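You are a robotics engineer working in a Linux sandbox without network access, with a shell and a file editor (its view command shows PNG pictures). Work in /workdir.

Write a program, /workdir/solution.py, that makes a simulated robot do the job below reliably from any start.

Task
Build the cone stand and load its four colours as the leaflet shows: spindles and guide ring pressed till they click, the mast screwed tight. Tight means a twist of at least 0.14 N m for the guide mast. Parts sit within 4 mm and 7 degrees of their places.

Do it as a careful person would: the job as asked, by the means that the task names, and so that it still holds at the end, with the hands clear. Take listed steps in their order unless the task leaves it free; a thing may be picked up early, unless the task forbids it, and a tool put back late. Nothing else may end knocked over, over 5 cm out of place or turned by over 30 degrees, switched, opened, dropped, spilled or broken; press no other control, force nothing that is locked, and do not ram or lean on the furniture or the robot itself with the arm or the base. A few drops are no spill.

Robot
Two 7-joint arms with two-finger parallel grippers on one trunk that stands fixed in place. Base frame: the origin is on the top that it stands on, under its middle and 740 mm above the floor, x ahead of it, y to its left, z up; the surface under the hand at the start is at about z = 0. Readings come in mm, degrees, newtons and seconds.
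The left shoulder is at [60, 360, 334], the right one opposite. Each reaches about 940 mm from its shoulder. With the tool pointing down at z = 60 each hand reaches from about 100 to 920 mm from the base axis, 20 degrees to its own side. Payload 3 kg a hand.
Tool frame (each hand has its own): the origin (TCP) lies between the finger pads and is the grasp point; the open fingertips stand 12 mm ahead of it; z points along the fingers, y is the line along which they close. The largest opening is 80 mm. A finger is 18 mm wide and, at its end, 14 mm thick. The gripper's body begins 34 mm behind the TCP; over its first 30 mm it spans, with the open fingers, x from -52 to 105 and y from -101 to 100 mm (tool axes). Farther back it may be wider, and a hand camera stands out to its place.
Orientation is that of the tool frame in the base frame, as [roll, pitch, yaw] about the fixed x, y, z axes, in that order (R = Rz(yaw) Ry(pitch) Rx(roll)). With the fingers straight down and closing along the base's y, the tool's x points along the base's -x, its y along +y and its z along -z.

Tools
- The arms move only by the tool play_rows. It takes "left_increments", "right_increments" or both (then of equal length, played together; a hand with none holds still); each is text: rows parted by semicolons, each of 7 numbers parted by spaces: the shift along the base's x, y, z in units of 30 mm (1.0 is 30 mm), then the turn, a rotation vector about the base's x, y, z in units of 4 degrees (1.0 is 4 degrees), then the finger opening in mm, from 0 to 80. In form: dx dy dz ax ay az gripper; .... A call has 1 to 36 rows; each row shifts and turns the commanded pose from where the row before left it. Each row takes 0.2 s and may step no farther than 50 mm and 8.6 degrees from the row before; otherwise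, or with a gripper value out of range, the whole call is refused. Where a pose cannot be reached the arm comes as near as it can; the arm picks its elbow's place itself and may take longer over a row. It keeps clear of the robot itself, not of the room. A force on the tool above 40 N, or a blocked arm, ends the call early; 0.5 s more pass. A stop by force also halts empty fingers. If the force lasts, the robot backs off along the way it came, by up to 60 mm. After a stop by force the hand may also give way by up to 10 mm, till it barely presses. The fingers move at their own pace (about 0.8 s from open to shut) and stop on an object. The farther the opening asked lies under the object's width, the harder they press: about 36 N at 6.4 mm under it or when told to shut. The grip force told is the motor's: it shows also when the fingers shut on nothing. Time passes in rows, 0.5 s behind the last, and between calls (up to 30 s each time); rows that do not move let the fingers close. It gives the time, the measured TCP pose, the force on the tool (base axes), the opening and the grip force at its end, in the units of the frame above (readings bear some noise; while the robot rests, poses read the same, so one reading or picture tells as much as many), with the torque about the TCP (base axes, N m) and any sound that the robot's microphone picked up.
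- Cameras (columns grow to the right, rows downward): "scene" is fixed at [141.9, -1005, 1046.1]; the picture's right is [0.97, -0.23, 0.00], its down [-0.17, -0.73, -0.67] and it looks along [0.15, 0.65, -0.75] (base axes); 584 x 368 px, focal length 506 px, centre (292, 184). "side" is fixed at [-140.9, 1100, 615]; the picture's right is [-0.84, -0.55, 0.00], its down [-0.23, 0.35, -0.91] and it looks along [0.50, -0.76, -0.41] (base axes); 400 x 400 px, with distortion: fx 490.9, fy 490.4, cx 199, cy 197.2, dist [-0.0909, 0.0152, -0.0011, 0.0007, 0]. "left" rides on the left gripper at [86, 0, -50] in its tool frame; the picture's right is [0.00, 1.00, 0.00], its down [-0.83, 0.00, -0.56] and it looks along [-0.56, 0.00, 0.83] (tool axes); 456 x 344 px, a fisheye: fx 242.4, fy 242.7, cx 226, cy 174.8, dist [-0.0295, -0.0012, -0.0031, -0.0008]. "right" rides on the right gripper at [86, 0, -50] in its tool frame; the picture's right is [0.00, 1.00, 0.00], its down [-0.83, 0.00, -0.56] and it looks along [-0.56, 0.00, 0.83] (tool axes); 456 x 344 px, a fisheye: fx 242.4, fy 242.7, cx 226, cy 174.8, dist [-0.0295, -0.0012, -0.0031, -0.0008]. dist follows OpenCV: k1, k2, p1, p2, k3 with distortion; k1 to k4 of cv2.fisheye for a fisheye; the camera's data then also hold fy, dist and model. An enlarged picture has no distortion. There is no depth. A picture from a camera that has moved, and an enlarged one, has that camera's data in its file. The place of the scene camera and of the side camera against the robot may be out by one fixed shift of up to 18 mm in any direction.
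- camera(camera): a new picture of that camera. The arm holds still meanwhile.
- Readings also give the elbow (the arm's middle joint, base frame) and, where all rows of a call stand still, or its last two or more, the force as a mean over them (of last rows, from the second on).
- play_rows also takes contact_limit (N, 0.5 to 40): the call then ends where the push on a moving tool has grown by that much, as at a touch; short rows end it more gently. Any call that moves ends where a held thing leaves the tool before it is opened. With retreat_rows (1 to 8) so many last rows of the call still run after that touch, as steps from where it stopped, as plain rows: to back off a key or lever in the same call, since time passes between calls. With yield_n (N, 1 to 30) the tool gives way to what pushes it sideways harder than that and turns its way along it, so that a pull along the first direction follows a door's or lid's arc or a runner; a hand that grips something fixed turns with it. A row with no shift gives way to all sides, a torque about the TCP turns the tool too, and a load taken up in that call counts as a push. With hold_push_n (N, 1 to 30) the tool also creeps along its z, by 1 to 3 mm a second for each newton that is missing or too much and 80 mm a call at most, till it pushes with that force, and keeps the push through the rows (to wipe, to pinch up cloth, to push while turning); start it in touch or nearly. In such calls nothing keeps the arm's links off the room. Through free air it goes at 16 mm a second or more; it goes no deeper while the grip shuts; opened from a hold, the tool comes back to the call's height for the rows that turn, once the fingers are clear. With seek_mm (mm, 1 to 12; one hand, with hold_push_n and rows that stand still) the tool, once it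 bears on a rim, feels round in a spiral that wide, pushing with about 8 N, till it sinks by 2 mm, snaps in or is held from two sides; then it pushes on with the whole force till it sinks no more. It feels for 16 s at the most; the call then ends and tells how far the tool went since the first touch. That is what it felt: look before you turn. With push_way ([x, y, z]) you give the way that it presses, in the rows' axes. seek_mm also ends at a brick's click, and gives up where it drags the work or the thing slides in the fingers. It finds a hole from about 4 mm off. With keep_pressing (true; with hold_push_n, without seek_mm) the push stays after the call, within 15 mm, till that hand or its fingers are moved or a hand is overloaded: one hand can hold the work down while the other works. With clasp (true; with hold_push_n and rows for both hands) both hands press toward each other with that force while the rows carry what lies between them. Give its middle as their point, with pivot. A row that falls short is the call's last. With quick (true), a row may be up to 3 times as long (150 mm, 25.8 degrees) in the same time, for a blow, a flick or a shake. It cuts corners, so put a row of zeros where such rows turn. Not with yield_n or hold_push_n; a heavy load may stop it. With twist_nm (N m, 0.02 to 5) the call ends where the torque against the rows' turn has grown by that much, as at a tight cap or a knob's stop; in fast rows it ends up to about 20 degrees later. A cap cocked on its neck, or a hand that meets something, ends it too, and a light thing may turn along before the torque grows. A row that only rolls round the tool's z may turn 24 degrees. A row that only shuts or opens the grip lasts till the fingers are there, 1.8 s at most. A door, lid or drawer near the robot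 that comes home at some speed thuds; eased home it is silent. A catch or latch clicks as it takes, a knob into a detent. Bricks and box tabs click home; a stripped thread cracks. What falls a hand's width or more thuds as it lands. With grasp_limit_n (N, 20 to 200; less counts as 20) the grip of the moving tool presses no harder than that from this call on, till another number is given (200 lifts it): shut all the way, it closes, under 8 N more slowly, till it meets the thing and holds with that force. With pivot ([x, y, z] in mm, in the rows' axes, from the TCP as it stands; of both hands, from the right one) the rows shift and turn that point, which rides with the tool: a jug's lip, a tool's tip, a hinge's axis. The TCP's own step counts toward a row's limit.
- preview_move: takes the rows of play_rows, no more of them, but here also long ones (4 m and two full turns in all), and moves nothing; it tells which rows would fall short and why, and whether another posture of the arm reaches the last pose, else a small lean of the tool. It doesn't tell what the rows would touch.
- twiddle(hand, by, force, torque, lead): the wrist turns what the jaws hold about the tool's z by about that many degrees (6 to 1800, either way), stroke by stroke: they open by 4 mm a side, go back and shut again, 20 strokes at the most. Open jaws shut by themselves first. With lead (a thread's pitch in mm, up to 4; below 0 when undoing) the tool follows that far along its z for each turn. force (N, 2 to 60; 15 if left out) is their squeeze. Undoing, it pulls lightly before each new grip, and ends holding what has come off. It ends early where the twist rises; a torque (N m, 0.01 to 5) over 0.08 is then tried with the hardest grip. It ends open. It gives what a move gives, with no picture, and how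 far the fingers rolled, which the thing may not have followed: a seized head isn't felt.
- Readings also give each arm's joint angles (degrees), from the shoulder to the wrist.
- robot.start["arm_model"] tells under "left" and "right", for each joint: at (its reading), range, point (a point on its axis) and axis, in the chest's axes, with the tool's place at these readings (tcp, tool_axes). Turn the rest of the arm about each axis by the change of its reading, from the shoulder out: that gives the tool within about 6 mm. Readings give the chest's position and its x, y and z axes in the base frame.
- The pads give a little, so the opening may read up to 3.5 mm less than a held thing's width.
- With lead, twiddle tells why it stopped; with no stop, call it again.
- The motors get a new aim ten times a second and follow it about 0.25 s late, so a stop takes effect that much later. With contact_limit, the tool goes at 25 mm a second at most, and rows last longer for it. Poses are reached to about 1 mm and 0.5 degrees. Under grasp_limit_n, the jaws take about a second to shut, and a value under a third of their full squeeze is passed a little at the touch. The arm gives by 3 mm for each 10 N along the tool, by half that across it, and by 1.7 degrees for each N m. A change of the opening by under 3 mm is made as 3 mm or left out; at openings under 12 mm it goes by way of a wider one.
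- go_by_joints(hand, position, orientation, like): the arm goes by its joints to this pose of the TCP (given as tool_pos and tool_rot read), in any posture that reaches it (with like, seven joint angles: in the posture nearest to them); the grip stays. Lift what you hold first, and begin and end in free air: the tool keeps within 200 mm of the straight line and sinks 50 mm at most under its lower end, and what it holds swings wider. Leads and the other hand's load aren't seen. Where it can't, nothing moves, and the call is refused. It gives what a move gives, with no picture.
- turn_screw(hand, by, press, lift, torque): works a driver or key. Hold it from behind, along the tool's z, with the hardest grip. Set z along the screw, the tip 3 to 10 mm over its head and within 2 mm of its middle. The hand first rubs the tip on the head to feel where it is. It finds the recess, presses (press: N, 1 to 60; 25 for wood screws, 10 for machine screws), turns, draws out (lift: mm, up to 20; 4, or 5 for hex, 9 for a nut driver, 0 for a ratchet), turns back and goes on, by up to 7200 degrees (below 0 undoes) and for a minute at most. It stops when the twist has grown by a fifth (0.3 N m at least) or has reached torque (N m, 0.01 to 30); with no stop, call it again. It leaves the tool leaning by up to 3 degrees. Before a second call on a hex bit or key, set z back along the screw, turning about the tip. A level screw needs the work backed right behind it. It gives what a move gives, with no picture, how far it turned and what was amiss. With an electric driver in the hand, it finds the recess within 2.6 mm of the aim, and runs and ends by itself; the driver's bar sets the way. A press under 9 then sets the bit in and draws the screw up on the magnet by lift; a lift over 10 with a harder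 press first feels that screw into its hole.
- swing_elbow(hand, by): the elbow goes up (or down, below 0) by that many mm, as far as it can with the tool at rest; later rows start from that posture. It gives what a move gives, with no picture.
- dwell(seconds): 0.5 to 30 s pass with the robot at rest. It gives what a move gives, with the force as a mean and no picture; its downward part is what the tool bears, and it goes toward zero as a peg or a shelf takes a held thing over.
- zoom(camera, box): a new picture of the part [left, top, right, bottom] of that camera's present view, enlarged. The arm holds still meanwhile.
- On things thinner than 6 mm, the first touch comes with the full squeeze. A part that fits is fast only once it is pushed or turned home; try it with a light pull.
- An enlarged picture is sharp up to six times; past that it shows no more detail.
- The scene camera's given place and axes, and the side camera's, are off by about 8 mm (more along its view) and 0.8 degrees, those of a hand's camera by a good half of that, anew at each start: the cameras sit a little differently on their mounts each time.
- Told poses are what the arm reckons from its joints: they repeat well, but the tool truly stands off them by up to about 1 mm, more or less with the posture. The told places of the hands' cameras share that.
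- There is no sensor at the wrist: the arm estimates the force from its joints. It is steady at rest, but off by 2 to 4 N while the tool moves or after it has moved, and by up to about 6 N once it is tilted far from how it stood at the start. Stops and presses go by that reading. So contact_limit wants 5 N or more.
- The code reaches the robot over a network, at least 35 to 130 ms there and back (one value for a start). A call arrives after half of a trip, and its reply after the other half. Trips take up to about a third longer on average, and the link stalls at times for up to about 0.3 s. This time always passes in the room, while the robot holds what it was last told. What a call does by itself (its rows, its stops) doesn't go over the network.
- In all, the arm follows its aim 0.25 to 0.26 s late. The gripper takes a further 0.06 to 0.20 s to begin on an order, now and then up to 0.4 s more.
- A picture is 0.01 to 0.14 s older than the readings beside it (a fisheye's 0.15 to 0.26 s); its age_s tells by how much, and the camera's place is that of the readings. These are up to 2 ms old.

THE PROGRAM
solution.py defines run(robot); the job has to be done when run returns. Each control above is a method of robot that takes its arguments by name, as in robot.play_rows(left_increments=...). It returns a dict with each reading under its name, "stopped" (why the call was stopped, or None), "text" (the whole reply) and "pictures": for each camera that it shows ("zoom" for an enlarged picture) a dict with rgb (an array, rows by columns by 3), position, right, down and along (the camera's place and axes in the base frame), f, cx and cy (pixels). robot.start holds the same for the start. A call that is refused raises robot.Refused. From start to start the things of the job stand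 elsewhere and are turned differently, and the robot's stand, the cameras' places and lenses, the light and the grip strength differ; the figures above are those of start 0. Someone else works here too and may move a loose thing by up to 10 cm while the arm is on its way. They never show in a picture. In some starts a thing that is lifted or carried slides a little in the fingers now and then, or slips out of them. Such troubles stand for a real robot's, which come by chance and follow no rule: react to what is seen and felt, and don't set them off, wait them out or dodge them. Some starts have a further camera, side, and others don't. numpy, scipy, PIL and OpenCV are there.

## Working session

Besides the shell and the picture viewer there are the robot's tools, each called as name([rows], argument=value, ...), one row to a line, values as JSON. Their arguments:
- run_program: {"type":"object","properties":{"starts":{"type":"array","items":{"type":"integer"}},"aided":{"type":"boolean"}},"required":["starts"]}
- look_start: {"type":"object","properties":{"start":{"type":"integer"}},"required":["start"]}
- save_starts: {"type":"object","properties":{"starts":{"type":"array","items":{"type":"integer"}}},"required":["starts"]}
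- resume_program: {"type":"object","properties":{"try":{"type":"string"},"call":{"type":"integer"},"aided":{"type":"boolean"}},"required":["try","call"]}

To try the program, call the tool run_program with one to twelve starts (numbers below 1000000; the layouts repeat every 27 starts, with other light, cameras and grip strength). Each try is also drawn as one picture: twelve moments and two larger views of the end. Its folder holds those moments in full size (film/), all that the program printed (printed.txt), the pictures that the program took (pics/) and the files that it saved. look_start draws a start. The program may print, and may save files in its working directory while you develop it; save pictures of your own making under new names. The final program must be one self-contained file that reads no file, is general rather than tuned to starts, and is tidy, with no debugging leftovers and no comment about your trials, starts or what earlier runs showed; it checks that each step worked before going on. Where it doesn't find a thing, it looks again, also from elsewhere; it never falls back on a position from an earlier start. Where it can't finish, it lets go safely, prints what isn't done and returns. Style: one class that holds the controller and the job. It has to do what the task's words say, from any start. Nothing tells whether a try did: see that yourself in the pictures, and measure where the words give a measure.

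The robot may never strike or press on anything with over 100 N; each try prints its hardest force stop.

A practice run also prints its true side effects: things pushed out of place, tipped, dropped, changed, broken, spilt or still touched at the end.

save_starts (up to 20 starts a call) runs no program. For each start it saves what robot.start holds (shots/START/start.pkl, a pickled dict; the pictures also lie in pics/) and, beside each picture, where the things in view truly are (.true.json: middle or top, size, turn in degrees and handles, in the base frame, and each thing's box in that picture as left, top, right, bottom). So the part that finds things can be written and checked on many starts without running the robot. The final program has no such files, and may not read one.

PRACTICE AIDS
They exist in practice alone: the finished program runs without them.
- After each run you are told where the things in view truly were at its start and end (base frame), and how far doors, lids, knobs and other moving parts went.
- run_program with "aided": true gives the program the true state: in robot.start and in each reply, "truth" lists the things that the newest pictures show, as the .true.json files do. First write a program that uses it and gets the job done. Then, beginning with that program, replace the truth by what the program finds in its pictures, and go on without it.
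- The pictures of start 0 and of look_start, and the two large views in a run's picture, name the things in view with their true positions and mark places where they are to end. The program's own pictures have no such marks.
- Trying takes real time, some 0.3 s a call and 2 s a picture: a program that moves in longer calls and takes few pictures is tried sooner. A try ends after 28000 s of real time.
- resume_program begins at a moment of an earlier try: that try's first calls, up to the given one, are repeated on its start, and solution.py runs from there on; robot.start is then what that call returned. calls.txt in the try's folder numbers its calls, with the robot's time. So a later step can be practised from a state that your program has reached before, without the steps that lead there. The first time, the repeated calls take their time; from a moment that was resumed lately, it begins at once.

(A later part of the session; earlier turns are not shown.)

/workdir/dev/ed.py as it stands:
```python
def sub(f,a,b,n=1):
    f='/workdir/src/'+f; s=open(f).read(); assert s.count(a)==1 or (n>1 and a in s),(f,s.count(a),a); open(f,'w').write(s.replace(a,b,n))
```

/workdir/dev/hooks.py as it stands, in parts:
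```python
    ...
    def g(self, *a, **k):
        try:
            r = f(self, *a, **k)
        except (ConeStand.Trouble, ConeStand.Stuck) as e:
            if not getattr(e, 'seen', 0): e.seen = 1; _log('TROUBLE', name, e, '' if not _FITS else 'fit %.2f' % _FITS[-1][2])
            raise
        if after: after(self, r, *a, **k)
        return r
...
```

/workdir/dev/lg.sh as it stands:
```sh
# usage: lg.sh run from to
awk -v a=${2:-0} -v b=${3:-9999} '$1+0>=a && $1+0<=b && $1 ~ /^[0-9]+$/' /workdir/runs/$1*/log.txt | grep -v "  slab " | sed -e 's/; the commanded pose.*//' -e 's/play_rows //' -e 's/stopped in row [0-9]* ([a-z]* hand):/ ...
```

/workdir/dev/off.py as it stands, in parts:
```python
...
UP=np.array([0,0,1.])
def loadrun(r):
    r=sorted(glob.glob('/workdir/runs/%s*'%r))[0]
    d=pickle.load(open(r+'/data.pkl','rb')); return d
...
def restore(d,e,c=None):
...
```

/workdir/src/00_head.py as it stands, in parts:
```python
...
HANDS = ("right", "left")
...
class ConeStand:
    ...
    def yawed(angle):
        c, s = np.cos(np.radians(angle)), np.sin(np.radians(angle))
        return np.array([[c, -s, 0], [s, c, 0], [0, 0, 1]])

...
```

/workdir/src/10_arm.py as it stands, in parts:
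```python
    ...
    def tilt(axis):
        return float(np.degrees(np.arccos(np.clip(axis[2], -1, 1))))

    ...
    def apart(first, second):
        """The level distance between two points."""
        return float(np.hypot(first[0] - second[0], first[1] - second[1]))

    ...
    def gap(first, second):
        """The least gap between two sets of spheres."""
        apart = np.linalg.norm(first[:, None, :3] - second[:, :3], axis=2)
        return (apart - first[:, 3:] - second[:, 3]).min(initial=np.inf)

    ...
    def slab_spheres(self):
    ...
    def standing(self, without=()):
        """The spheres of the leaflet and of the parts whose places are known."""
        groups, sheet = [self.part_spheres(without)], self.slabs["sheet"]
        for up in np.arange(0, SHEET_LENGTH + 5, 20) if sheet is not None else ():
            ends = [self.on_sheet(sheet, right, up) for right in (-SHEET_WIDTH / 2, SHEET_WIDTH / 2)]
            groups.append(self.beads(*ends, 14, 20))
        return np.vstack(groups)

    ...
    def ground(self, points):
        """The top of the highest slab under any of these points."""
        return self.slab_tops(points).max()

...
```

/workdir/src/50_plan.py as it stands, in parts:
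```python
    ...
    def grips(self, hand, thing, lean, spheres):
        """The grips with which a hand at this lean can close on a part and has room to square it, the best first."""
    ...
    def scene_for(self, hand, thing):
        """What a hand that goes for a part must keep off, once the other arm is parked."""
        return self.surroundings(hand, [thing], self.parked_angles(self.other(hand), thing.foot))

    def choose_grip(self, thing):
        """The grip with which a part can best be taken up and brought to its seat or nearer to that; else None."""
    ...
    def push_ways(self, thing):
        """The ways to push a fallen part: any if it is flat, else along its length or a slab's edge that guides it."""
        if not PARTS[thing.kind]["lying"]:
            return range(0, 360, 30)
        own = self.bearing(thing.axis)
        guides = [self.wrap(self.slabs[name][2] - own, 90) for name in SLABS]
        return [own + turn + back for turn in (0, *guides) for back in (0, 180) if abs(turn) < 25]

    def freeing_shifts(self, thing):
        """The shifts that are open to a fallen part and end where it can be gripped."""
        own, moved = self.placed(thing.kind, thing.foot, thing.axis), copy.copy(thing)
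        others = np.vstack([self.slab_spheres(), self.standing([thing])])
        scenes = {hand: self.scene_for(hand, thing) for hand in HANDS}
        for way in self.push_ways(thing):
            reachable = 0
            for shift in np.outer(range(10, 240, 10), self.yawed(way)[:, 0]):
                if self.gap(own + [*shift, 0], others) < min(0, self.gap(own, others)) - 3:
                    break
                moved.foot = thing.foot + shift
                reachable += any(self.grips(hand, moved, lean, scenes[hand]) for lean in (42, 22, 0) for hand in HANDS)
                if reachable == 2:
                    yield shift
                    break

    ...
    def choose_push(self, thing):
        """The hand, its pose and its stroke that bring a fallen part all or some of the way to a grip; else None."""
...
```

```bash
cd /workdir && cat src/40_find.py
```

```text
    # ------------------------------------------------------------------ the plate, the block and the leaflet

    def empty_holes(self, name):
        taken = [thing.place.point for thing in self.things if thing.place is not None and thing.place.slab == name]
        return [hole for hole in SLABS[name]["holes"] if hole not in taken]

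    def slot(self, kind, hole):
        """The place of a pin in a hole of the block."""
        return self.new_place("block", hole, SLABS["block"]["top"], PIN_IN_BLOCK[kind])

    def put(self, thing, place):
        """Notes that a part rests in this place."""
        thing.place, thing.foot, thing.axis = place, self.at(place, place.home), UP

    def move_slab(self, name, slab):
        """Notes where a slab lies, and with it the parts on it."""
        self.slabs[name] = slab
        for thing in self.things:
            if thing.place is not None and thing.place.slab == name:
                thing.foot = self.at(thing.place, thing.foot[2])

    def measure_slab(self, view, name):
        """Refines a slab's place from its top edges, its holes and the pins that stand in it."""
        slab = self.slabs[name]
        groups = [self.shown(view, self.slab_edges(name, slab))]
        for thing in self.things:
            if thing.kind in PIN_IN_BLOCK and thing.place is not None and thing.place.slab == name:
                edges = self.part_edges(thing.kind, thing.foot, UP, view.eye)
                groups.append(self.shown(view, edges[edges[:, 2] >= SLABS[name]["top"]], [thing]))
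        shift, turn, score = self.match([(view, np.vstack(groups))], self.on(slab, (0, 0), 0),
                                        self.level_freedoms(7, 2.5))
        if score > GOOD_FIT:
            self.move_slab(name, slab + [*shift[:2], self.bearing(turn[:, 0])])

    def face_plate(self, view, slab):
        """The plate turned so that its yellow label is at its front, or None if that is not clear."""
        label, top = [(-87, y) for y in range(-32, 33, 4)], SLABS["plate"]["top"]
        turned = [np.array([*slab[:2], self.wrap(slab[2] + turn)]) for turn in (0, 90, 180, 270)]
        yellow = [self.tint_at(view, "yellow", np.array([self.on(one, point, top) for point in label]))
                  for one in turned]
        return turned[int(np.argmax(yellow))] if max(yellow) > 0.15 and sorted(yellow)[2] < max(yellow) / 2 else None

    def find_slab(self, views, name):
        """Looks for the plate or the block: all over the table, or round where it was."""
        shape, before, best = SLABS[name], self.slabs[name], (GOOD_FIT, None)
        tint, period, reach = ("teal", 90, (25, 12)) if name == "plate" else ("brown", 180, (18, 6))
        for view in views:
            for spot in self.spots([view], tint, [shape["top"]], shape["half"], range(0, period, 6), 2):
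                slab, score = self.fit_slab(view, name, spot[:3], *reach)
                if before is not None:
                    slab[2] = before[2] + self.wrap(slab[2] - before[2], period)
                elif name == "plate":
                    slab = self.face_plate(view, slab)
                plausible = slab is not None and (before is None or self.apart(slab, before) < MOVED_AT_MOST)
                if plausible and score > best[0]:
                    best = (score, slab)
        if best[1] is not None:
            self.move_slab(name, best[1])
        return best[1] is not None

    def sort_pins(self, views):
        """Tells which hole of the block holds the mast; the spindles stand in the others."""
        mast, *spindles = [thing for thing in self.things if thing.kind in PIN_IN_BLOCK]

        def score(hole):
            self.put(mast, self.slot("mast", hole))
            return sum(self.fit_part([view], mast, mast.foot, UP, self.level_freedoms(8), seen_above=110)[2]
                       for view in views)

        first = max(SLABS["block"]["holes"], key=score)
        holes = sorted(SLABS["block"]["holes"], key=lambda hole: self.apart(hole, first))
        for pin, hole in zip([mast, *spindles], holes):
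            self.put(pin, self.slot(pin.kind, hole))

    def fit_panel(self, view, sheet, shift, turn):
        """The leaflet's place from the dark square of its view from above."""
        corners = PANEL_MIDDLE + PANEL_HALF * np.array([[1, 1], [-1, 1], [-1, -1], [1, -1], [1, 1]])
        points = [self.on_sheet(sheet, *corner) for corner in corners]
        edges = np.vstack([self.line(start, end, 20) for start, end in zip(points, points[1:])])
        pivot, seen = self.on_sheet(sheet, *PANEL_MIDDLE), self.in_sight(view, edges[:, :3])
        moved, turned, score = self.match([(view, edges[seen])], pivot, self.level_freedoms(shift, turn))
        origin = pivot + moved + turned @ (self.on_sheet(sheet, 0, 0) - pivot)
        return np.array([*origin[:2], sheet[2] + self.bearing(turned[:, 0])]), score * min(1.0, seen.mean() / 0.7)

    def read_panel(self, view, sheet):
        """The colour at each corner of the plate as the panel shows it, or None if it is not clear."""
        ring = np.vstack([self.circle(np.zeros(3), radius, 16)[:, :2] for radius in (6.5, 8, 9.5)])
        shares = np.array([[self.tint_at(view, colour, np.array([
            self.on_sheet(sheet, *point) for point in PANEL_MIDDLE + PANEL_SCALE * np.array([-y, x]) + ring]))
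            for colour in COLOURS] for x, y in CORNERS])
        order = shares.argmax(1)
        clear = len(set(order)) == len(COLOURS) and np.all(shares.max(1) > 0.04 + 2 * np.sort(shares, axis=1)[:, -2])
        front = np.array([self.on_sheet(sheet, *(PANEL_MIDDLE + [x, 3.5 - PANEL_HALF])) for x in range(-14, 15, 2)])
        return [COLOURS[index] for index in order] if clear and self.tint_at(view, "yellow", front) > 0.1 else None

    def read_leaflet(self, view):
        """Finds the leaflet in a view that the hand still has, and reads the cones' places off it."""
        middle, plate, guesses = self.on_sheet(np.zeros(3), *PANEL_MIDDLE), self.slabs["plate"], []
        for spot in self.spots([view], "teal", [middle[2]], (PANEL_HALF, PANEL_HALF), range(-40, 41, 10), 12):
            if plate is None or self.apart(spot, plate) > 130:
                origin = spot[:2] - (self.yawed(spot[2]) @ middle)[:2]
                guesses.append(self.fit_panel(view, np.array([*origin, spot[2]]), 16, 25))
        for sheet, score in sorted(guesses, key=lambda guess: -guess[1])[:2]:
            if score > GOOD_FIT:
                close = self.look(view.hand, self.on_sheet(sheet, *PANEL_MIDDLE), 75)
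                sheet, score = self.fit_panel(close, sheet, 6, 8)
                colours = self.read_panel(close, sheet) if score > GOOD_FIT else None
                if colours:
                    self.slabs["sheet"], self.colour_plan = sheet, colours
                    return

    # ------------------------------------------------------------------ finding the parts

    def coloured(self, view, thing, foot, axis):
        """How well a part in this place would show its colour, from 0 to 1."""
        frame = self.frame_along(axis)
        toward = self.unit(((view.eye - foot) @ frame) * [1, 1, 0])
        skin = np.vstack([self.circle(height * UP, radius, 16)[:, :3] for radius, height in PARTS[thing.kind]["skin"]])
        near_side = self.unit(skin * [1, 1, 0]) @ toward > 0.3
        return self.tint_at(view, thing.tint, foot + skin[near_side] @ frame.T)

    def recognise(self, views, thing, foot, axis, freedoms):
        """Fits a part near a guess; the score counts only if the colour is right as well."""
        foot, axis, score = self.fit_part(views, thing, foot, axis, freedoms, self.middle(thing.kind, foot, axis))
        return foot, axis, score * min(1.0, np.mean([self.coloured(view, thing, foot, axis) for view in views]) / 0.15)

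    def candidates(self, views, thing, heights, count):
        """The points at these heights, clear of the robot, where the views may show a part."""
        patch, bases = PARTS[thing.kind]["patch"], [np.zeros(3)] + [arm.foot for arm in self.arms.values()]
        if thing.kind == "pad":
            spots = self.rim_spots(views, heights, count)
        else:
            yaws = (0,) if np.isscalar(patch) else range(0, 180, 15)
            spots = self.spots(views, thing.tint, heights, patch, yaws, count)
        return [spot[[0, 1, 3]] for spot in spots if min(self.apart(spot, base) for base in bases) > 100]

    def sightings(self, views, thing):
        """The places (score, foot) where all these views show a part like this one standing on the table."""
        part, found = PARTS[thing.kind], []
        height = np.mean(part["skin"], axis=0)[1]
        for spot in self.candidates(views, thing, [height], 6 if thing.kind == "pad" else 3):
            foot, _, score = self.recognise(views, thing, np.array([*spot[:2], 0]), UP,
                                            self.level_freedoms(25 if thing.kind == "cone" else 12))
            slant = min(self.apart(foot, view.eye) / view.eye[2] for view in views)
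            if (score > part["sure"] and slant < (1.1 if thing.kind == "pad" else 1.5)
                    and not self.ground(self.circle(foot, 18, 8)[:, :3])):
                found.append((score - 0.1 * slant, foot))
        return found

    def find_standing(self, groups, things):
        """Looks in groups of views for these parts standing on the table; those that are not seen keep their places."""
        seen, missing = {}, list(things)
        for thing in sorted(things, key=lambda thing: thing.kind == "pad"):
            if thing.name not in seen:
                seen[thing.name] = [sighting for views in groups for sighting in self.sightings(views, thing)]
            taken = [other.foot for other in self.things if other.foot is not None and not self.among(other, missing)]
            for _, foot in sorted(seen[thing.name], key=lambda sighting: -sighting[0]):
                if (all(self.apart(foot, place) > 40 for place in taken)
                        and (thing.foot is None or self.apart(foot, thing.foot) < MOVED_AT_MOST)):
                    thing.foot, thing.axis = foot, UP
                    missing = [other for other in missing if other is not thing]
                    break
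        return not missing

    def lowest(self, kind, foot, axis):
        """The least height of a part over the table or a slab; a pin's tip does not count, as it may be in a hole."""
        circles = PARTS[kind]["outline"] + [(HOOP_RADIUS, HOOP_HEIGHT)] * (kind == "ring")
        downhill = self.unit(axis[2] * axis - UP)
        points = np.array([foot + height * axis + radius * downhill for radius, height in circles
                           if radius > HOLE_RADIUS])
        return (points[:, 2] - self.slab_tops(points)).min()

    def attitudes(self, views, thing, point):
        """The ways (foot, axis, score) in which a part may rest if its colour shows near this point, the best first."""
        part, ways = PARTS[thing.kind], []
        height = np.mean(part["skin"], axis=0)[1]
        shifts = np.array(list(itertools.product((-10, -5, 0, 5, 10), (-10, -5, 0, 5, 10), (-14, -7, 0, 7, 14))), float)
        for tilt in np.radians(part["tilts"]):
            for bearing in np.linspace(0, 360, int(np.sin(tilt) * (14 + height / 2.2)) + 1, endpoint=False):
                axis = self.yawed(bearing) @ [np.sin(tilt), 0, np.cos(tilt)]
                feet = point - height * axis + shifts
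                feet = feet[feet[:, 2] + self.lowest(thing.kind, np.zeros(3), axis) > -5]
                scores = np.zeros(len(feet))
                for view in views if len(feet) else ():
                    edges = self.part_edges(thing.kind, np.zeros(3), axis, view.eye - feet.mean(0))[::2]
                    blur = 1.5 * view.lens["f"] / np.linalg.norm(point - view.eye)
                    scores += self.edge_strength(view, feet[:, None] + edges[:, :3], edges[:, 3:], blur).mean(1)
                    scores += 0.2 * self.coloured(view, thing, feet[scores.argmax()], axis)
                ways += [(feet[scores.argmax()], axis, scores.max())] if len(feet) else []
        return sorted(ways, key=lambda way: -way[2])

    def tips(self, axis, turn):
        """The freedoms of a part to tip any way."""
        return np.c_[np.zeros((2, 3)), turn * self.frame_along(axis).T[:2]].tolist()

    def fit_freely(self, views, thing, guesses):
        """Recognises a part, free to shift and to tip, from each of these guesses; the best fit comes first."""
        fits = []
        for foot, axis, *_ in guesses:
            for shift, turn in ((6, 10), (2, 4)):
                foot, axis, score = self.recognise(views, thing, foot, axis,
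                                                   self.level_freedoms(shift, lift=shift) + self.tips(axis, turn))
            fits.append((foot, axis, score))
        return sorted(fits, key=lambda fit: -fit[2])

    def rests(self, kind, foot, axis):
        """Whether a part could lie so: on something, and not in it."""
        propped = self.gap(self.placed(kind, foot, axis), self.part_spheres()) < 6
        return -4 < self.lowest(kind, foot, axis) < (np.inf if propped else 15)

    def find_fallen(self, hand, thing, point):
        """Looks from two sides for a part that lies in any attitude near a point, then more closely to measure it."""
        part = PARTS[thing.kind]
        views = self.look_round(hand, point, max(part["frame"], np.mean(part["skin"], axis=0)[1]) + 28)
        if len(views) < 2:
            return False
        in_place = [(self.at(place, place.home + 2), UP) for place in self.free_places(thing)
                    if self.apart(point, self.at(place, 0)) < 30]
        fits = self.fit_freely(views, thing, self.attitudes(views, thing, point)[:6] + in_place)
        if not fits or fits[0][2] < part["sure"]:
            return False
        closer = self.look_round(hand, self.middle(thing.kind, *fits[0][:2]), part["frame"] + 5)
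        for foot, axis, score in self.fit_freely(closer, thing, fits[:4] + in_place) if len(closer) == 2 else fits:
            if score > part["sure"] + 0.05 and self.rests(thing.kind, foot, axis):
                stands = self.tilt(axis) < 6 and abs(foot[2] - self.ground(foot[None])) < 3
                thing.foot, thing.axis = foot, UP if stands else axis
                self.settle(thing)
                return True
        return False

    def free_places(self, thing):
        """The free seats of parts like this one and, for a pin, the empty holes of the block."""
        seats = [other.goal for other in self.things if other.name == thing.name and other.place is not other.goal]
        return seats + [self.slot(thing.kind, hole) for hole in self.empty_holes("block") if thing.kind in PIN_IN_BLOCK]

    def settle(self, thing):
        """Notes it if a part that was found stands in such a free place; like parts may trade their seats."""
        for place in self.free_places(thing):
            if (self.tilt(thing.axis) < 15 and thing.foot[2] < place.entry - 1
                    and self.apart(thing.foot, self.at(place, 0)) < 6):
                for other in self.things:
                    if other.goal is place:
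                        other.goal, thing.goal = thing.goal, place
                self.put(thing, place)

    def look_round(self, hand, point, radius=None):
        """Views down on a point from two sides, as far as the hand can get there; with a radius, enlarged."""
        arm, views = self.arms[hand], []
        outward, spheres = self.bearing(point - arm.foot), self.surroundings(hand)
        arm.opening = 80.0
        for aside in (-75, 75):
            for height, lean in itertools.product((200, 250, 300, 350), (25, 10, 0, 38)):
                place = point + self.yawed(outward) @ [4 * lean - 60, aside, 0]
                pose = np.array([*place[:2], height + 30 * (radius is None), outward + 180, lean])
                if self.sweep(hand, [pose], None, spheres, arm.opening)[0] > 20:
                    with contextlib.suppress(self.Trouble):
                        self.travel(hand, pose)
                        views.append(self.look(hand, None if radius is None else point, radius))
                    break
        return views

    def search(self, thing):
        """Looks for a part whose place is not known: first round where it was lost, then over the whole table."""
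        first = [] if thing.lost_at is None else [thing.lost_at[:2]] * 2
        stations = sorted(SEARCH_STATIONS, key=lambda station: self.apart(station, (first or SEARCH_STATIONS)[0]))
        inspected = []
        for number, station in enumerate(first + stations):
            point = np.array([*station, 0.0])
            hand = min(HANDS, key=lambda hand: abs(self.apart(point, self.arms[hand].foot) - 430)
                       + (self.arms[hand].facing is not None) * (-120 if number == 1 else 120))
            self.park(self.other(hand), point)
            views = self.look_round(hand, point)
            if views and thing.kind not in PIN_IN_BLOCK and self.find_standing([views], [thing]):
                return
            for view in views:
                self.blot_known(view, thing.tint)
            for spot in self.candidates(views, thing, FALLEN_HEIGHTS, 8)[:3] if len(views) == 2 else ():
                if not any(used == hand and np.linalg.norm(spot - old) < 15 for used, old in inspected):
                    inspected.append((hand, spot))
                    if self.find_fallen(hand, thing, spot):
                        return
        raise self.Stuck("the %s was not found" % thing.name)

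    def forget(self, thing, point):
        thing.foot, thing.place, thing.lost_at = None, None, point

    def refresh(self, view):
        """Checks that what lies round the hand is where it was, and finds it anew if not."""
        here = view.tool[0]
        for name in SLABS:
            slab = self.slabs[name]
            if self.apart(slab, here) < 190:
                seen, score = self.fit_slab(view, name, slab, 14, 6)
                if score < GOOD_FIT:
                    self.find_slab([view], name)
                elif self.apart(seen, slab) > 5 or abs(seen[2] - slab[2]) > 2:
                    self.move_slab(name, seen)
                if self.apart(self.slabs[name], here) < 125:
                    self.measure_slab(view, name)
        self.find_standing([[view]], [
            thing for thing in self.things
            if thing.foot is not None and thing.place is None and thing.kind not in PIN_IN_BLOCK
            and self.tilt(thing.axis) == 0 and self.apart(thing.foot, here) < (170 if thing.kind == "pad" else 260)
            and self.recognise([view], thing, thing.foot, UP, self.level_freedoms(10))[2] < PARTS[thing.kind]["sure"]])

    # ------------------------------------------------------------------ survey and calibration

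    def take_stock(self, views):
        """Takes in whatever of the job is not yet known."""
        if self.slabs["plate"] is None:
            self.find_slab(views, "plate")
        if self.slabs["block"] is None and self.find_slab(views, "block"):
            self.sort_pins(views)
        for view in views:
            if self.colour_plan is None:
                self.read_leaflet(view)
        self.find_standing([[view] for view in views],
                           [thing for thing in self.things if thing.foot is None and thing.kind not in PIN_IN_BLOCK])

    def survey(self):
        """Looks over the table with both hands, and from further places while anything is missing."""
        for hand in HANDS:
            x, y = self.pose(hand)[:2]
            self.leg(hand, np.array([min(x, 440), y, 360, 180, 0]))
        for x, aside, z, lean in SURVEY_STATIONS:
            for hand in HANDS:
                self.leg(hand, np.array([x, -aside * self.arms[hand].side, z, 180, lean], float), swing=True)
            self.overviews += [self.look(hand) for hand in HANDS]
            self.take_stock(self.overviews[-2:])
            missing = [name for name, slab in self.slabs.items() if slab is None]
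            if not missing and all(thing.foot is not None for thing in self.things):
                return
        if missing:
            raise self.Trouble("the %s was not found" % " or the ".join(missing))

    def review(self):
        """Goes over the survey's views again, now that the cameras are calibrated."""
        for view in self.overviews:
            view.eye, view.axes = self.camera_place(view, self.arms[view.hand].camera_error)
        for thing in self.things:
            self.forget(thing, thing.foot)
        self.find_slab(self.overviews, "block")
        self.sort_pins(self.overviews)
        self.take_stock(self.overviews)

    def sight_holes(self, hand, roll, lean):
        """A view of the plate with the wrist so turned, and the pixels of the holes that show in it."""
        arm, top = self.arms[hand], SLABS["plate"]["top"]
        middle, spheres = self.on(self.slabs["plate"], (0, 0), top), self.surroundings(hand)
        heading = self.bearing(middle - arm.foot) + 180 - arm.side * roll
        for height in (130, 160, 190, 220, 250):
            pose = np.array([*middle[:2], height, heading, lean])
            if self.sweep(hand, [pose], None, spheres, arm.opening)[0] > 25:
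                break
        else:
            return None, []
        self.travel(hand, pose)
        view = self.look(hand, middle, 105)
        return view, self.hole_pixels(view)

    def hole_pixels(self, view):
        """The plate's holes that show clearly, each with its pixel. The camera may be nearer or farther than told."""
        plate, top = self.slabs["plate"], SLABS["plate"]["top"]
        middle, edges = self.on(plate, (0, 0), top), self.shown(view, self.slab_edges("plate", plate))
        along_view = [*(26 * self.unit(middle - view.eye)), 0, 0, 0]
        shift, turn, _ = self.match([(view, edges)], middle, [*self.level_freedoms(22, 4), along_view])
        fits = [(hole, *self.fit_hole(view, middle + shift + turn @ (self.on(plate, hole, top) - middle), 6))
                for hole in SLABS["plate"]["holes"]]
        return [(hole, self.project(view, point)) for hole, point, score in fits if score > 0.8]

    def calibrate(self, hand):
        """Finds how the hand's camera truly sits, from the plate's holes seen with the wrist turned several ways.

        The unknowns are the camera's error, the plate's place and, for each view, how far the arm is off.
        """
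        def misses(values):
            rows = [0.04 * values[:3], 0.4 * values[3:6], 0.25 * values[9:]]
            for (view, holes), offset in zip(sighted, values[9:].reshape(-1, 3)):
                view.eye, view.axes = self.camera_place(view, values[:6])
                for hole, pixel in holes:
                    point = self.on(values[6:9], hole, SLABS["plate"]["top"]) + offset
                    rows.append((self.project(view, point) - pixel) * np.linalg.norm(point - view.eye) / view.lens["f"])
            return np.concatenate(rows)

        self.park(self.other(hand), self.on(self.slabs["plate"], (0, 0), 0))
        sighted = [self.sight_holes(hand, roll, lean) for roll, lean in CALIBRATION_TURNS]
        sighted = [(view, holes) for view, holes in sighted if holes]
        if sum(len(holes) for _, holes in sighted) >= 14:
            guess = np.r_[np.zeros(6), self.slabs["plate"], np.zeros(3 * len(sighted))]
            fit = least_squares(misses, guess, loss="soft_l1", f_scale=0.4)
            if np.percentile(np.abs(fit.fun), 85) < 0.8 and np.abs(fit.x[9:]).max() < 5:
                self.arms[hand].camera_error = fit.x[:6]
                return self.move_slab("plate", fit.x[6:9])
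        self.travel(hand, np.array([*self.slabs["plate"][:2], 300, self.pose(hand)[3], 20]))
        self.find_slab([self.look(hand)], "plate")
        raise self.Trouble("the %s camera could not be calibrated" % hand)
```

```bash
cd /workdir && cat > dev/t46.py <<'EOF'
import sys; sys.path.insert(0,'/workdir/dev')
from off import *
import copy
def case(run,n,foot,axis=UP):
    d=loadrun(run); e=[e for e in d['views'] if e['n']<=n][-1]
    c,v=restore(d,e)
    for t in c.things:
        if not hasattr(t,'hemmed_in'): t.hemmed_in=False
    print(run,n,e['n'],'slabs',c.slabs['block'],c.slabs['plate'])
    for t in c.things:
        if t.place is None: print('   ',t.name,t.foot,t.axis)
    pads=[t for t in c.things if t.kind=='pad' and not t.done]
    t=min(pads,key=lambda t: 0 if t.foot is None else c.apart(t.foot,foot))
    t.foot=np.array(foot,float)
    return c,t
if __name__=='__main__':
    for run,n,foot in (('043_start136',427,[209.3,209.6,19.6]),('043_start139',483,[147.9,271.6,0])):
        c,t=case(run,n,foot)
        print(t.axis)
        for h in ('left','right'):
            sp=c.scene_for(h,t)
            print(h,[(l,len(c.grips(h,t,l,sp))) for l in (0,12,22,32,42,50,-12,-22)])
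EOF
python3 dev/t46.py; W=200 sh dev/lg.sh 043_start136 374 430 | grep -v refound
```

```text
043_start136 427 427 slabs [321.09 190.33  -0.82] [325.7   19.58  18.51]
    felt pad [170.04 391.63   0.  ] [0. 0. 1.]
    felt pad None [0. 0. 1.]
    felt pad [295.41 281.     0.  ] [0. 0. 1.]
    red cone [ 410.57 -184.69    0.  ] [0. 0. 1.]
    yellow cone [ 189.3  -254.34    0.  ] [0. 0. 1.]
    green cone [ 399.53 -272.53    0.  ] [0. 0. 1.]
    blue cone [ 283.21 -208.57    0.  ] [0. 0. 1.]
    guide ring [ 272.1  -391.19    0.  ] [0. 0. 1.]
[0. 0. 1.]
left [(0, 0), (12, 0), (22, 0), (32, 0), (42, 0), (50, 0), (-12, 0), (-22, 0)]
right [(0, 0), (12, 0), (22, 0), (32, 0), (42, 0), (50, 0), (-12, 0), (-22, 0)]
043_start139 483 483 slabs [316.56 192.75 171.05] [368.78   5.44 -19.81]
    felt pad [169.35 385.35   0.  ] [0. 0. 1.]
    felt pad None [0. 0. 1.]
    felt pad [300.38 286.87   0.  ] [0. 0. 1.]
    red cone [ 403.78 -177.38    0.  ] [0. 0. 1.]
    yellow cone [ 317.72 -261.3     0.  ] [0. 0. 1.]
    green cone [ 439.58 -269.77    0.  ] [0. 0. 1.]
    blue cone [ 303.51 -168.34    0.  ] [0. 0. 1.]
    guide ring [ 275.35 -422.49    0.  ] [0. 0. 1.]
[0. 0. 1.]
left [(0, 0), (12, 0), (22, 0), (32, 0), (42, 0), (50, 0), (-12, 0), (-22, 0)]
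right [(0, 0), (12, 0), (22, 0), (32, 0), (42, 0), (50, 0), (-12, 0), (-22, 0)]
374 FOUND felt pad mid [170. 391.6 4.5] [0.0, 0.0, 1.0] None 0.33 true-est [-0. -1.6 0.5] tilt 0/0
374 NO GRIP felt pad [170. 391.6 0. ]
374 TROUBLE grasp no hand could get at the felt pad fit 0.33
380 close [281.5 353.4 0. ] 0.64 true-est [ 0.5 -0.4 0.5] tilt 0/0
383 ! left t=781 [283.5 352.5 18.2] F [-0.1, -0.8, 0.5] T [0.02, -0.15, 0.03] w 52.5 1.3 the held thing left the tool
384 picked 52.5 1.4
387 hold pad [-11. 0.2 15.1] 40.2 0.78 true-est [ 0. 0.2 -0.1] tilt 0/2 w 52.5 1.7
396 TROUBLE look_closely the felt pad is not where it was fit 0.50
427 FOUND felt pad mid [209.3 209.6 24.1] [0.0, 0.0, 1.0] None 0.82 true-est [ 0.7 -0.6 0.9] tilt 0/0
427 NO GRIP felt pad [209.3 209.6 19.6]
427 TROUBLE grasp no hand could get at the felt pad fit 0.82
```

```bash
cd /workdir && python3 - <<'EOF'
import sys; sys.path.insert(0,'dev')
from ed import sub
sub('40_find.py','''                stands = self.tilt(axis) < 6 and abs(foot[2] - self.ground(foot[None])) < 3
                thing.foot, thing.axis = foot, UP if stands else axis
''','''                grounded = np.array([*foot[:2], self.ground(foot[None])])
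                stands = self.tilt(axis) < 6 and abs(foot[2] - grounded[2]) < 3
                thing.foot, thing.axis = (grounded, UP) if stands else (foot, axis)
''')
sub('50_plan.py','''        others = np.vstack([self.slab_spheres(), self.standing([thing])])
        scenes = {hand: self.scene_for(hand, thing) for hand in HANDS}
        for way in self.push_ways(thing):
            reachable = 0
            for shift in np.outer(range(10, 240, 10), self.yawed(way)[:, 0]):
                if self.gap(own + [*shift, 0], others) < min(0, self.gap(own, others)) - 3:
                    break
''','''        work = np.vstack([self.slab_spheres(), self.standing([thing])])
        scenes = {hand: self.scene_for(hand, thing) for hand in HANDS}
        for way in self.push_ways(thing):
            reachable = 0
            for shift in np.outer(range(10, 240, 10), self.yawed(way)[:, 0]):
                if any(self.gap(own + [*shift, 0], others) < min(0, self.gap(own, others)) - 3
                       for others in (work, *scenes.values())):
                    break
''')
EOF
cat > dev/t47.py <<'EOF'
import sys; sys.path.insert(0,'/workdir/dev')
from t46 import *
c,t=case('043_start136',427,[209.3,209.6,20.0]); g=c.choose_grip(t); print(g and (g.hand,g.heading,g.lean,g.cost))
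c,t=case('043_start136',507,[170,391.6,0]); t0=time.time(); print(c.choose_push(t),time.time()-t0)
c,t=case('043_start139',483,[147.9,271.6,0]); t0=time.time(); print(c.choose_push(t),time.time()-t0)
EOF
python3 dev/t47.py; cat src/30_see.py
```

```text
043_start136 427 427 slabs [321.09 190.33  -0.82] [325.7   19.58  18.51]
    felt pad [170.04 391.63   0.  ] [0. 0. 1.]
    felt pad None [0. 0. 1.]
    felt pad [295.41 281.     0.  ] [0. 0. 1.]
    red cone [ 410.57 -184.69    0.  ] [0. 0. 1.]
    yellow cone [ 189.3  -254.34    0.  ] [0. 0. 1.]
    green cone [ 399.53 -272.53    0.  ] [0. 0. 1.]
    blue cone [ 283.21 -208.57    0.  ] [0. 0. 1.]
    guide ring [ 272.1  -391.19    0.  ] [0. 0. 1.]
('left', 135, 42, np.float64(4.365706943957693))
043_start136 507 507 slabs [321.02 190.1   -0.67] [325.65  19.29  18.49]
    felt pad [170.04 391.63   0.  ] [0. 0. 1.]
    felt pad [209.32 209.57  19.63] [0. 0. 1.]
    red cone [ 410.57 -184.69    0.  ] [0. 0. 1.]
    yellow cone [ 189.3  -254.34    0.  ] [0. 0. 1.]
    green cone [ 399.53 -272.53    0.  ] [0. 0. 1.]
    blue cone [ 283.21 -208.57    0.  ] [0. 0. 1.]
    guide ring [ 272.1  -391.19    0.  ] [0. 0. 1.]
None 57.19769024848938
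043_start139 483 483 slabs [316.56 192.75 171.05] [368.78   5.44 -19.81]
    felt pad [169.35 385.35   0.  ] [0. 0. 1.]
    felt pad None [0. 0. 1.]
    felt pad [300.38 286.87   0.  ] [0. 0. 1.]
    red cone [ 403.78 -177.38    0.  ] [0. 0. 1.]
    yellow cone [ 317.72 -261.3     0.  ] [0. 0. 1.]
    green cone [ 439.58 -269.77    0.  ] [0. 0. 1.]
    blue cone [ 303.51 -168.34    0.  ] [0. 0. 1.]
    guide ring [ 275.35 -422.49    0.  ] [0. 0. 1.]
None 44.69987654685974
    # ------------------------------------------------------------------ pictures

    def look(self, hand, point=None, radius=None):
        """A view from a hand's camera: all that it sees, or enlarged round a point."""
        if not self.settled:
            self.call("dwell", seconds=0.7)
        if point is None:
            return self.view(hand, self.call("camera", camera=hand)["pictures"][hand])
        arm, (place, turn) = self.arms[hand], self.measured(hand)
        whole = SimpleNamespace(lens=arm.lens, eye=place + turn @ arm.mount[0], axes=turn @ arm.mount[1])
        half = max(38.0, arm.lens["f"] * np.arctan(radius / np.linalg.norm(point - whole.eye)))
        size = np.array(arm.lens["rgb"].shape[1::-1])
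        half = min(half, size.min() / 2)
        middle = np.clip(self.project(whole, point), half, size - half)
        box = [int(value) for value in (*(middle - half), *(middle + half))]
        return self.view(hand, self.call("zoom", camera=hand, box=box)["pictures"]["zoom"])

    def view(self, hand, picture):
        arm, rgb = self.arms[hand], picture["rgb"].astype(np.float32)
        if arm.white is None:
            pixels = rgb[20:220, 80:-80].reshape(-1, 3)
            arm.white = np.median(pixels[pixels.sum(1) > np.median(pixels.sum(1))], axis=0)
        colour = cv2.GaussianBlur(rgb, (0, 0), 0.8) / arm.white
        if picture.get("model") == "fisheye":
            arm.exposure = np.clip(np.percentile(colour[10:250, 50:-50].min(2), 82), 0.7, 1.5)
        view = SimpleNamespace(hand=hand, lens=picture, tool=self.measured(hand), opening=self.state[hand + "_width"],
                               hsv=cv2.cvtColor(colour / np.float32(arm.exposure), cv2.COLOR_RGB2HSV),
                               tone=np.log(rgb + 15), slopes={}, tints={})
        view.eye, view.axes = self.camera_place(view, arm.camera_error)
        return view

    @staticmethod
    def camera_place(view, error):
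        """The camera's place and axes, put right by its error (shift, turn) in the tool frame."""
        lens, turn = view.lens, view.tool[1]
        axes = np.array([lens["right"], lens["down"], lens["along"]]).T
        return (np.array(lens["position"]) + turn @ error[:3],
                Rotation.from_rotvec(turn @ error[3:], degrees=True).as_matrix() @ axes)

    @staticmethod
    def project(view, points):
        lens, local = view.lens, (points - view.eye) @ view.axes
        if lens.get("model") == "fisheye":
            aside = np.maximum(np.linalg.norm(local[..., :2], axis=-1), 1e-9)
            angle = np.minimum(np.arctan2(aside, local[..., 2]), 1.5)
            scale = angle * np.polyval([*lens["dist"][::-1], 1], angle ** 2) / aside
        else:
            scale = 1 / np.maximum(local[..., 2], 1e-3)
        return local[..., :2] * scale[..., None] * [lens["f"], lens.get("fy", lens["f"])] + [lens["cx"], lens["cy"]]

    @staticmethod
    def sample(image, pixels):
        parts = np.array_split(np.clip(pixels, -1e4, 1e4).astype(np.float32), len(pixels) // 30000 + 1)
        return np.concatenate([cv2.remap(image, part[..., 0], part[..., 1], cv2.INTER_LINEAR) for part in parts])

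    def tint(self, view, name):
        """How well each pixel has this colour, from 0 to 1."""
        if name not in view.tints:
            middle, slack, saturations, brightnesses = TINTS[name]
            hue, saturation, brightness = cv2.split(view.hsv)
            view.tints[name] = np.float32(np.interp(np.abs(self.wrap(hue - middle)), (slack / 2, slack), (1, 0))
                                          * np.interp(saturation, saturations, (0, 1, 1, 0))
                                          * np.interp(brightness, brightnesses, (0, 1, 1, 0)))
        return view.tints[name]

    def tint_at(self, view, name, points):
        """The mean of a colour over those of the points that are in sight."""
        values = self.sample(self.tint(view, name), self.project(view, points)[None])[0]
        seen = self.in_sight(view, points)
        return float(values[seen].mean()) if seen.any() else 0.0

    def in_sight(self, view, points):
        """Which points lie in the picture, with no finger before them."""
        pixels, (place, turn) = self.project(view, points), view.tool
        seen = np.all((pixels > 3) & (pixels < np.array(view.tone.shape[1::-1]) - 4), axis=-1)
        eye = (view.eye - place) @ turn
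        rays = (points - view.eye) @ turn
        rays = np.where(np.abs(rays) < 1e-9, 1e-9, rays)
        for low, high in self.hand_boxes(view.opening)[[0, -4, -3, -2, -1]]:
            first, second = (low - eye) / rays, (high - eye) / rays
            enters, leaves = np.minimum(first, second).max(-1), np.maximum(first, second).min(-1)
            seen &= ~((enters < leaves) & (enters > 0) & (enters < 1))
        return seen

    def shown(self, view, edges, without=()):
        """Those edge points that are in sight, with no known thing before them."""
        spheres, held = self.standing(without), self.arms[view.hand].held
        if held is not None and not self.among(held.thing, without):
            spheres = np.vstack([spheres, self.placed(held.thing.kind, *self.carried(held, *view.tool))])
        rays, offsets = edges[:, :3] - view.eye, spheres[:, :3] - view.eye
        lengths = (rays ** 2).sum(1)[:, None]
        share = rays @ offsets.T / lengths
        hidden = ((offsets ** 2).sum(1) - share ** 2 * lengths < spheres[:, 3] ** 2) & (share > 0) & (share < 0.98)
        return edges[self.in_sight(view, edges[:, :3]) & ~hidden.any(1)]

    def blot_known(self, view, name):
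        """Wipes a colour out of a view wherever a known thing shows."""
        image, spheres = self.tint(view, name), self.standing()
        radii = view.lens["f"] * (spheres[:, 3] + 1.5) / np.linalg.norm(spheres[:, :3] - view.eye, axis=1)
        for pixel, radius in zip(self.project(view, spheres[:, :3]), radii):
            cv2.circle(image, tuple(int(value) for value in pixel.round()), int(round(radius)), 0, -1)

    def spots(self, views, tint, heights, half, yaws=(0,), count=4):
        """The best places (x, y, yaw, z) for a level patch of a colour that all the views show.

        The patch is a disc of this radius, or a rectangle of these half sides.
        """
        step = 2.0
        reach = int(np.linalg.norm(half) / step + 8)
        patch = step * (np.indices((2 * reach + 1, 2 * reach + 1)).transpose(1, 2, 0) - reach)
        kernels = []
        for yaw in yaws:
            outside = (np.linalg.norm(patch, axis=-1) - half if np.isscalar(half)
                       else (np.abs(patch @ self.yawed(yaw)[:2, :2]) - half).max(-1))
            inner, band = outside <= 0, (outside > 3) & (outside < 14)
            kernels.append(inner / inner.sum() - 0.8 * band / band.sum())
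        xs, ys = np.meshgrid(*(np.arange(low, high, step) for low, high in TABLE), indexing="ij")
        best, where = np.zeros(xs.shape, np.float32), np.zeros((*xs.shape, 2))
        for height in heights:
            level, chart = np.dstack([xs, ys, np.full(xs.shape, height)]), np.ones(xs.shape, np.float32)
            for view in views:
                chart = np.minimum(chart, self.sample(self.tint(view, tint), self.project(view, level)))
            for view in views:
                chart[chart > 0] *= self.in_sight(view, level[chart > 0])
            for yaw, kernel in zip(yaws, kernels):
                score = cv2.filter2D(chart, -1, kernel)
                where[score > best] = yaw, height
                best = np.maximum(best, score)
        found = []
        while len(found) < count and best.max() > 0.08:
            i, j = np.unravel_index(best.argmax(), best.shape)
            found.append(np.array([xs[i, j], ys[i, j], *where[i, j]]))
            cv2.circle(best, (int(j), int(i)), int(max(1.4 * np.min(half), 20) / step), 0, -1)
        return found

    def rim_spots(self, views, heights, count):
        """The best places (x, y, yaw, z) for the rims of a level pad, whose grey alone is too like a shadow."""
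        rims = np.vstack([self.circle(np.zeros(3), radius, points) for radius, points in ((28, 22), (9, 8))])
        points = np.stack(np.meshgrid(*(np.arange(low, high, 4.0) for low, high in TABLE), heights), -1).reshape(-1, 3)
        for view in views:
            points = points[np.linalg.norm((points - view.eye)[:, :2], axis=1) < 1.5 * (view.eye - points)[:, 2]]
            points = points[self.in_sight(view, points)]
            if len(points):
                face = self.project(view, points[:, None] + 0.65 * rims[:22:4, :3])
                points = points[self.sample(self.tint(view, "felt"), face).mean(1) > 0.35]
        scores = np.ones(len(points))
        for view in views if len(points) else ():
            blur = 1.8 * view.lens["f"] / view.eye[2]
            scores *= self.edge_strength(view, points[:, None] + rims[:, :3], rims[:, 3:], blur).mean(1)
        found = []
        while len(found) < count and scores.max(initial=0) > 0.2 ** len(views):
            best = points[scores.argmax()]
            found.append(np.array([*best[:2], 0, best[2]]))
            scores[np.linalg.norm((points - best)[:, :2], axis=1) < 25] = 0
        return found

    # ------------------------------------------------------------------ fitting edges

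    def edge_strength(self, view, points, directions, blur):
        """How clearly the picture has an edge along each direction at each point, from 0 to 1."""
        blur = round(1.2 * 1.4 ** max(0, round(np.log(blur / 1.2) / np.log(1.4))), 2)
        if blur not in view.slopes:
            soft = cv2.GaussianBlur(view.tone, (0, 0), blur) * (0.31 * np.hypot(blur, 1.0))
            view.slopes[blur] = cv2.Sobel(soft, -1, 1, 0), cv2.Sobel(soft, -1, 0, 1)
        pixels = self.project(view, points)
        along = self.unit(self.project(view, points + 0.1 * directions) - pixels)
        across_x, across_y = (self.sample(slope, pixels) for slope in view.slopes[blur])
        cos, sin = along[..., :1], along[..., 1:]
        strength = np.maximum(np.linalg.norm(across_y * cos - across_x * sin, axis=-1)
                              - np.linalg.norm(across_x * cos + across_y * sin, axis=-1), 0)
        return strength / (strength + 0.1)

    def match(self, sights, pivot, freedoms, reluctance=0.0):
        """Moves model edges onto the pictures'. Each sight is a view with its edges (point, direction).

        Each freedom is the largest shift and turn about the pivot that is tried, as six numbers. With reluctance,
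        a larger move has to fit the better. Returns the shift, the turn and how well the edges fit, from 0 to 1.
        """
        sights = [(view, edges) for view, edges in sights if len(edges) >= 8]
        if not sights:
            return np.zeros(3), np.eye(3), 0.0
        freedoms, size = np.array(freedoms, float), len(freedoms)

        def moved(edges, amounts):
            twists = amounts @ freedoms
            turns = Rotation.from_rotvec(twists[:, 3:], degrees=True).as_matrix().transpose(0, 2, 1)
            return pivot + twists[:, None, :3] + (edges[:, :3] - pivot) @ turns, edges[:, 3:] @ turns

        def scores(amounts, blur):
            strengths = np.hstack([self.edge_strength(view, *moved(edges, amounts), blur) for view, edges in sights])
            return strengths.mean(1) - reluctance * (amounts ** 2).sum(1)

        def sways(view, edges):
            pixels = self.project(view, edges[:, :3])
            across = self.unit(self.project(view, edges[:, :3] + 0.1 * edges[:, 3:]) - pixels)[:, ::-1] * [1, -1]
            return ((self.project(view, moved(edges, 0.01 * np.eye(size))[0]) - pixels) * across).sum(-1) * 100

        sway = np.hstack([sways(*sight) for sight in sights])
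        spans = np.maximum(np.sqrt((sway ** 2).mean(1)), 1.0)
        coarse = 1.2
        while np.prod(2 * np.ceil(spans / coarse) + 1) > 3400:
            coarse *= 1.05
        grid = np.array(list(itertools.product(*(np.linspace(-1, 1, 2 * int(np.ceil(span / coarse)) + 1)
                                                 for span in spans))))
        values, vectors = np.linalg.eigh(sway @ sway.T / sway.shape[1])
        around = np.array([one for one in itertools.product((0, -1, 1), repeat=size) if np.count_nonzero(one) < 3])
        around = around @ (vectors / np.sqrt(values + 4)).T
        ranking, best = scores(grid, 0.9 * coarse), (-1.0, None)
        for _ in range(4):
            amounts, step = grid[ranking.argmax()], coarse / 1.5
            ranking[np.abs((grid - amounts) * spans).max(1) < 2.5 * coarse] = -1
            while step > 0.12:
                trials = np.clip(amounts + step * around, -1, 1)
                results = scores(trials, max(1.2, step))
                amounts = trials[results.argmax()]
                step *= 0.5 if results.argmax() == 0 else 0.93
            best = max(best, (results.max(), amounts), key=lambda entry: entry[0])
        twist = best[1] @ freedoms
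        return twist[:3], Rotation.from_rotvec(twist[3:], degrees=True).as_matrix(), float(best[0])

    @staticmethod
    def level_freedoms(shift, turn=0.0, lift=0.0):
        rows = [[shift, 0, 0, 0, 0, 0], [0, shift, 0, 0, 0, 0], [0, 0, lift, 0, 0, 0], [0, 0, 0, 0, 0, turn]]
        return [row for row in rows if any(row)]

    def line(self, start, end, count):
        """Edge points (point, direction) on a line."""
        start, end = np.asarray(start, float), np.asarray(end, float)
        shares = (np.arange(count)[:, None] + 0.5) / count
        return np.c_[start + shares * (end - start), np.tile(self.unit(end - start), (count, 1))]

    @staticmethod
    def circle(middle, radius, count):
        """Edge points on a level circle."""
        angles = 2 * np.pi * np.arange(count) / count
        cos, sin, zero = np.cos(angles), np.sin(angles), np.zeros(count)
        return np.c_[middle + radius * np.c_[cos, sin, zero], -sin, cos, zero]

    def slab_edges(self, name, slab, eye=None):
        """The top edges and the empty holes of the plate or the block, and its lower edges that face an eye."""
        shape = SLABS[name]
        edges = [self.circle(self.on(slab, hole, shape["top"]), HOLE_RADIUS, 16) for hole in self.empty_holes(name)]
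        corners = np.array([[1, 1], [-1, 1], [-1, -1], [1, -1]]) * shape["half"]
        for first, second in zip(corners, np.roll(corners, -1, axis=0)):
            count = int(np.linalg.norm(second - first) / 8)
            middle = self.on(slab, (first + second) / 2, 0)
            faces_eye = eye is not None and (eye - middle)[:2] @ (middle - slab)[:2] > 0
            edges += [self.line(self.on(slab, first, z), self.on(slab, second, z), count)
                      for z in ((shape["top"], 0) if faces_eye else (shape["top"],))]
        return np.vstack(edges)

    @staticmethod
    def radius(kind, height):
        radii, heights = np.array(PARTS[kind]["outline"], float).T
        return np.interp(height, heights, radii, left=0, right=0)

    @staticmethod
    def middle(kind, foot, axis):
        return foot + PARTS[kind]["outline"][-1][1] / 2 * axis

    def part_edges(self, kind, foot, axis, eye):
        """The rims and flanks of a round part that show from the eye."""
        part, frame = PARTS[kind], self.frame_along(axis)
        outline, local = np.array(part["outline"], float), (eye - foot) @ frame
        edges = [self.circle(z * UP, radius, int(12 + 1.4 * radius)) for radius, z in part["rims"]]
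        for (r0, z0), (r1, z1) in zip(outline, outline[1:]):
            share = (r0 + (r1 - r0) * (local[2] - z0) / max(z1 - z0, 1e-9)) / np.linalg.norm(local[:2])
            if z1 - z0 > 4 and abs(share) < 1:
                for angle in np.arctan2(local[1], local[0]) + np.array([1, -1]) * np.arccos(share):
                    out = np.array([np.cos(angle), np.sin(angle), 0])
                    count = int(np.clip((z1 - z0) / 2.5, 2, 20))
                    edges.append(self.line(r0 * out + z0 * UP, r1 * out + z1 * UP, count))
        if kind == "ring":
            wire = self.circle(HOOP_HEIGHT * UP, HOOP_RADIUS, 72)
            aside = np.c_[HOOP_WIRE * self.unit(np.cross(wire[:, 3:], wire[:, :3] - local)), np.zeros((len(wire), 3))]
            edges += [wire + aside, wire - aside]
        edges = np.vstack(edges)
        rays = edges[:, None, :3] + np.geomspace(1, 190, 45)[:, None] * self.unit(local - edges[:, :3])[:, None]
        edges = edges[~np.any(np.linalg.norm(rays[..., :2], axis=2) < self.radius(kind, rays[..., 2]) - 0.25, axis=1)]
        return np.c_[foot + edges[:, :3] @ frame.T, edges[:, 3:] @ frame.T]

    def fit_part(self, views, thing, foot, axis, freedoms, pivot=None, least_shown=0.4, reluctance=0.0, seen_above=-99):
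        """The foot and axis of a part near a guess, and how well its edges fit. A gripped pad is an oval."""
        pivot = foot if pivot is None else pivot
        for scale in (1.0, 0.25):
            sights, count = [], 0
            for view in views:
                edges = self.part_edges(thing.kind, foot, axis, view.eye)
                if thing.kind == "pad" and self.holder(thing):
                    closing, squash = view.tool[1][:, 1], 1 - view.opening / (2 * self.radius("pad", 0))
                    edges[:, :3] -= squash * np.outer((edges[:, :3] - foot) @ closing, closing)
                tops = self.slab_tops(edges[:, :3])
                edges = edges[edges[:, 2] > np.where(tops, np.maximum(tops - 0.5, seen_above), seen_above)]
                sights.append((view, self.shown(view, edges, [thing])))
                count += len(edges)
            shift, turn, score = self.match(sights, pivot, scale * np.array(freedoms, float), reluctance * scale)
            foot, axis, pivot = pivot + shift + turn @ (foot - pivot), turn @ axis, pivot + shift
        return foot, axis, score * min(1.0, sum(len(edges) for _, edges in sights) / max(count, 1) / least_shown)

    def fit_slab(self, view, name, slab, shift, turn):
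        """The place of the plate or the block near a guess, and how well its edges fit."""
        edges = self.slab_edges(name, slab, view.eye)
        shown = self.shown(view, edges)
        moved, turned, score = self.match([(view, shown)], self.on(slab, (0, 0), 0), self.level_freedoms(shift, turn))
        return slab + [*moved[:2], self.bearing(turned[:, 0])], score * min(1.0, len(shown) / len(edges) / 0.25)

    def fit_hole(self, view, middle, shift):
        """The middle of a hole near a guess, and how well its rim fits."""
        rim = self.shown(view, self.circle(middle, HOLE_RADIUS, 32))
        moved, _, score = self.match([(view, rim)], middle, self.level_freedoms(shift))
        return middle + moved, score * min(1.0, len(rim) / 16)
```

```bash
cd /workdir && awk 'length>120' src/*.py; cat src/*.py > solution.py && python3 -c "import solution" && python3 -m pyflakes solution.py 2>&1 | head; cp solution.py dev/cand_044.py; rm -rf dev/src_044; cp -r src dev/src_044; wc solution.py; grep -n "_log\|pickle\|open(" solution.py
```

```text
python3.13: No module named pyflakes
  2042  13582 116679 solution.py
```

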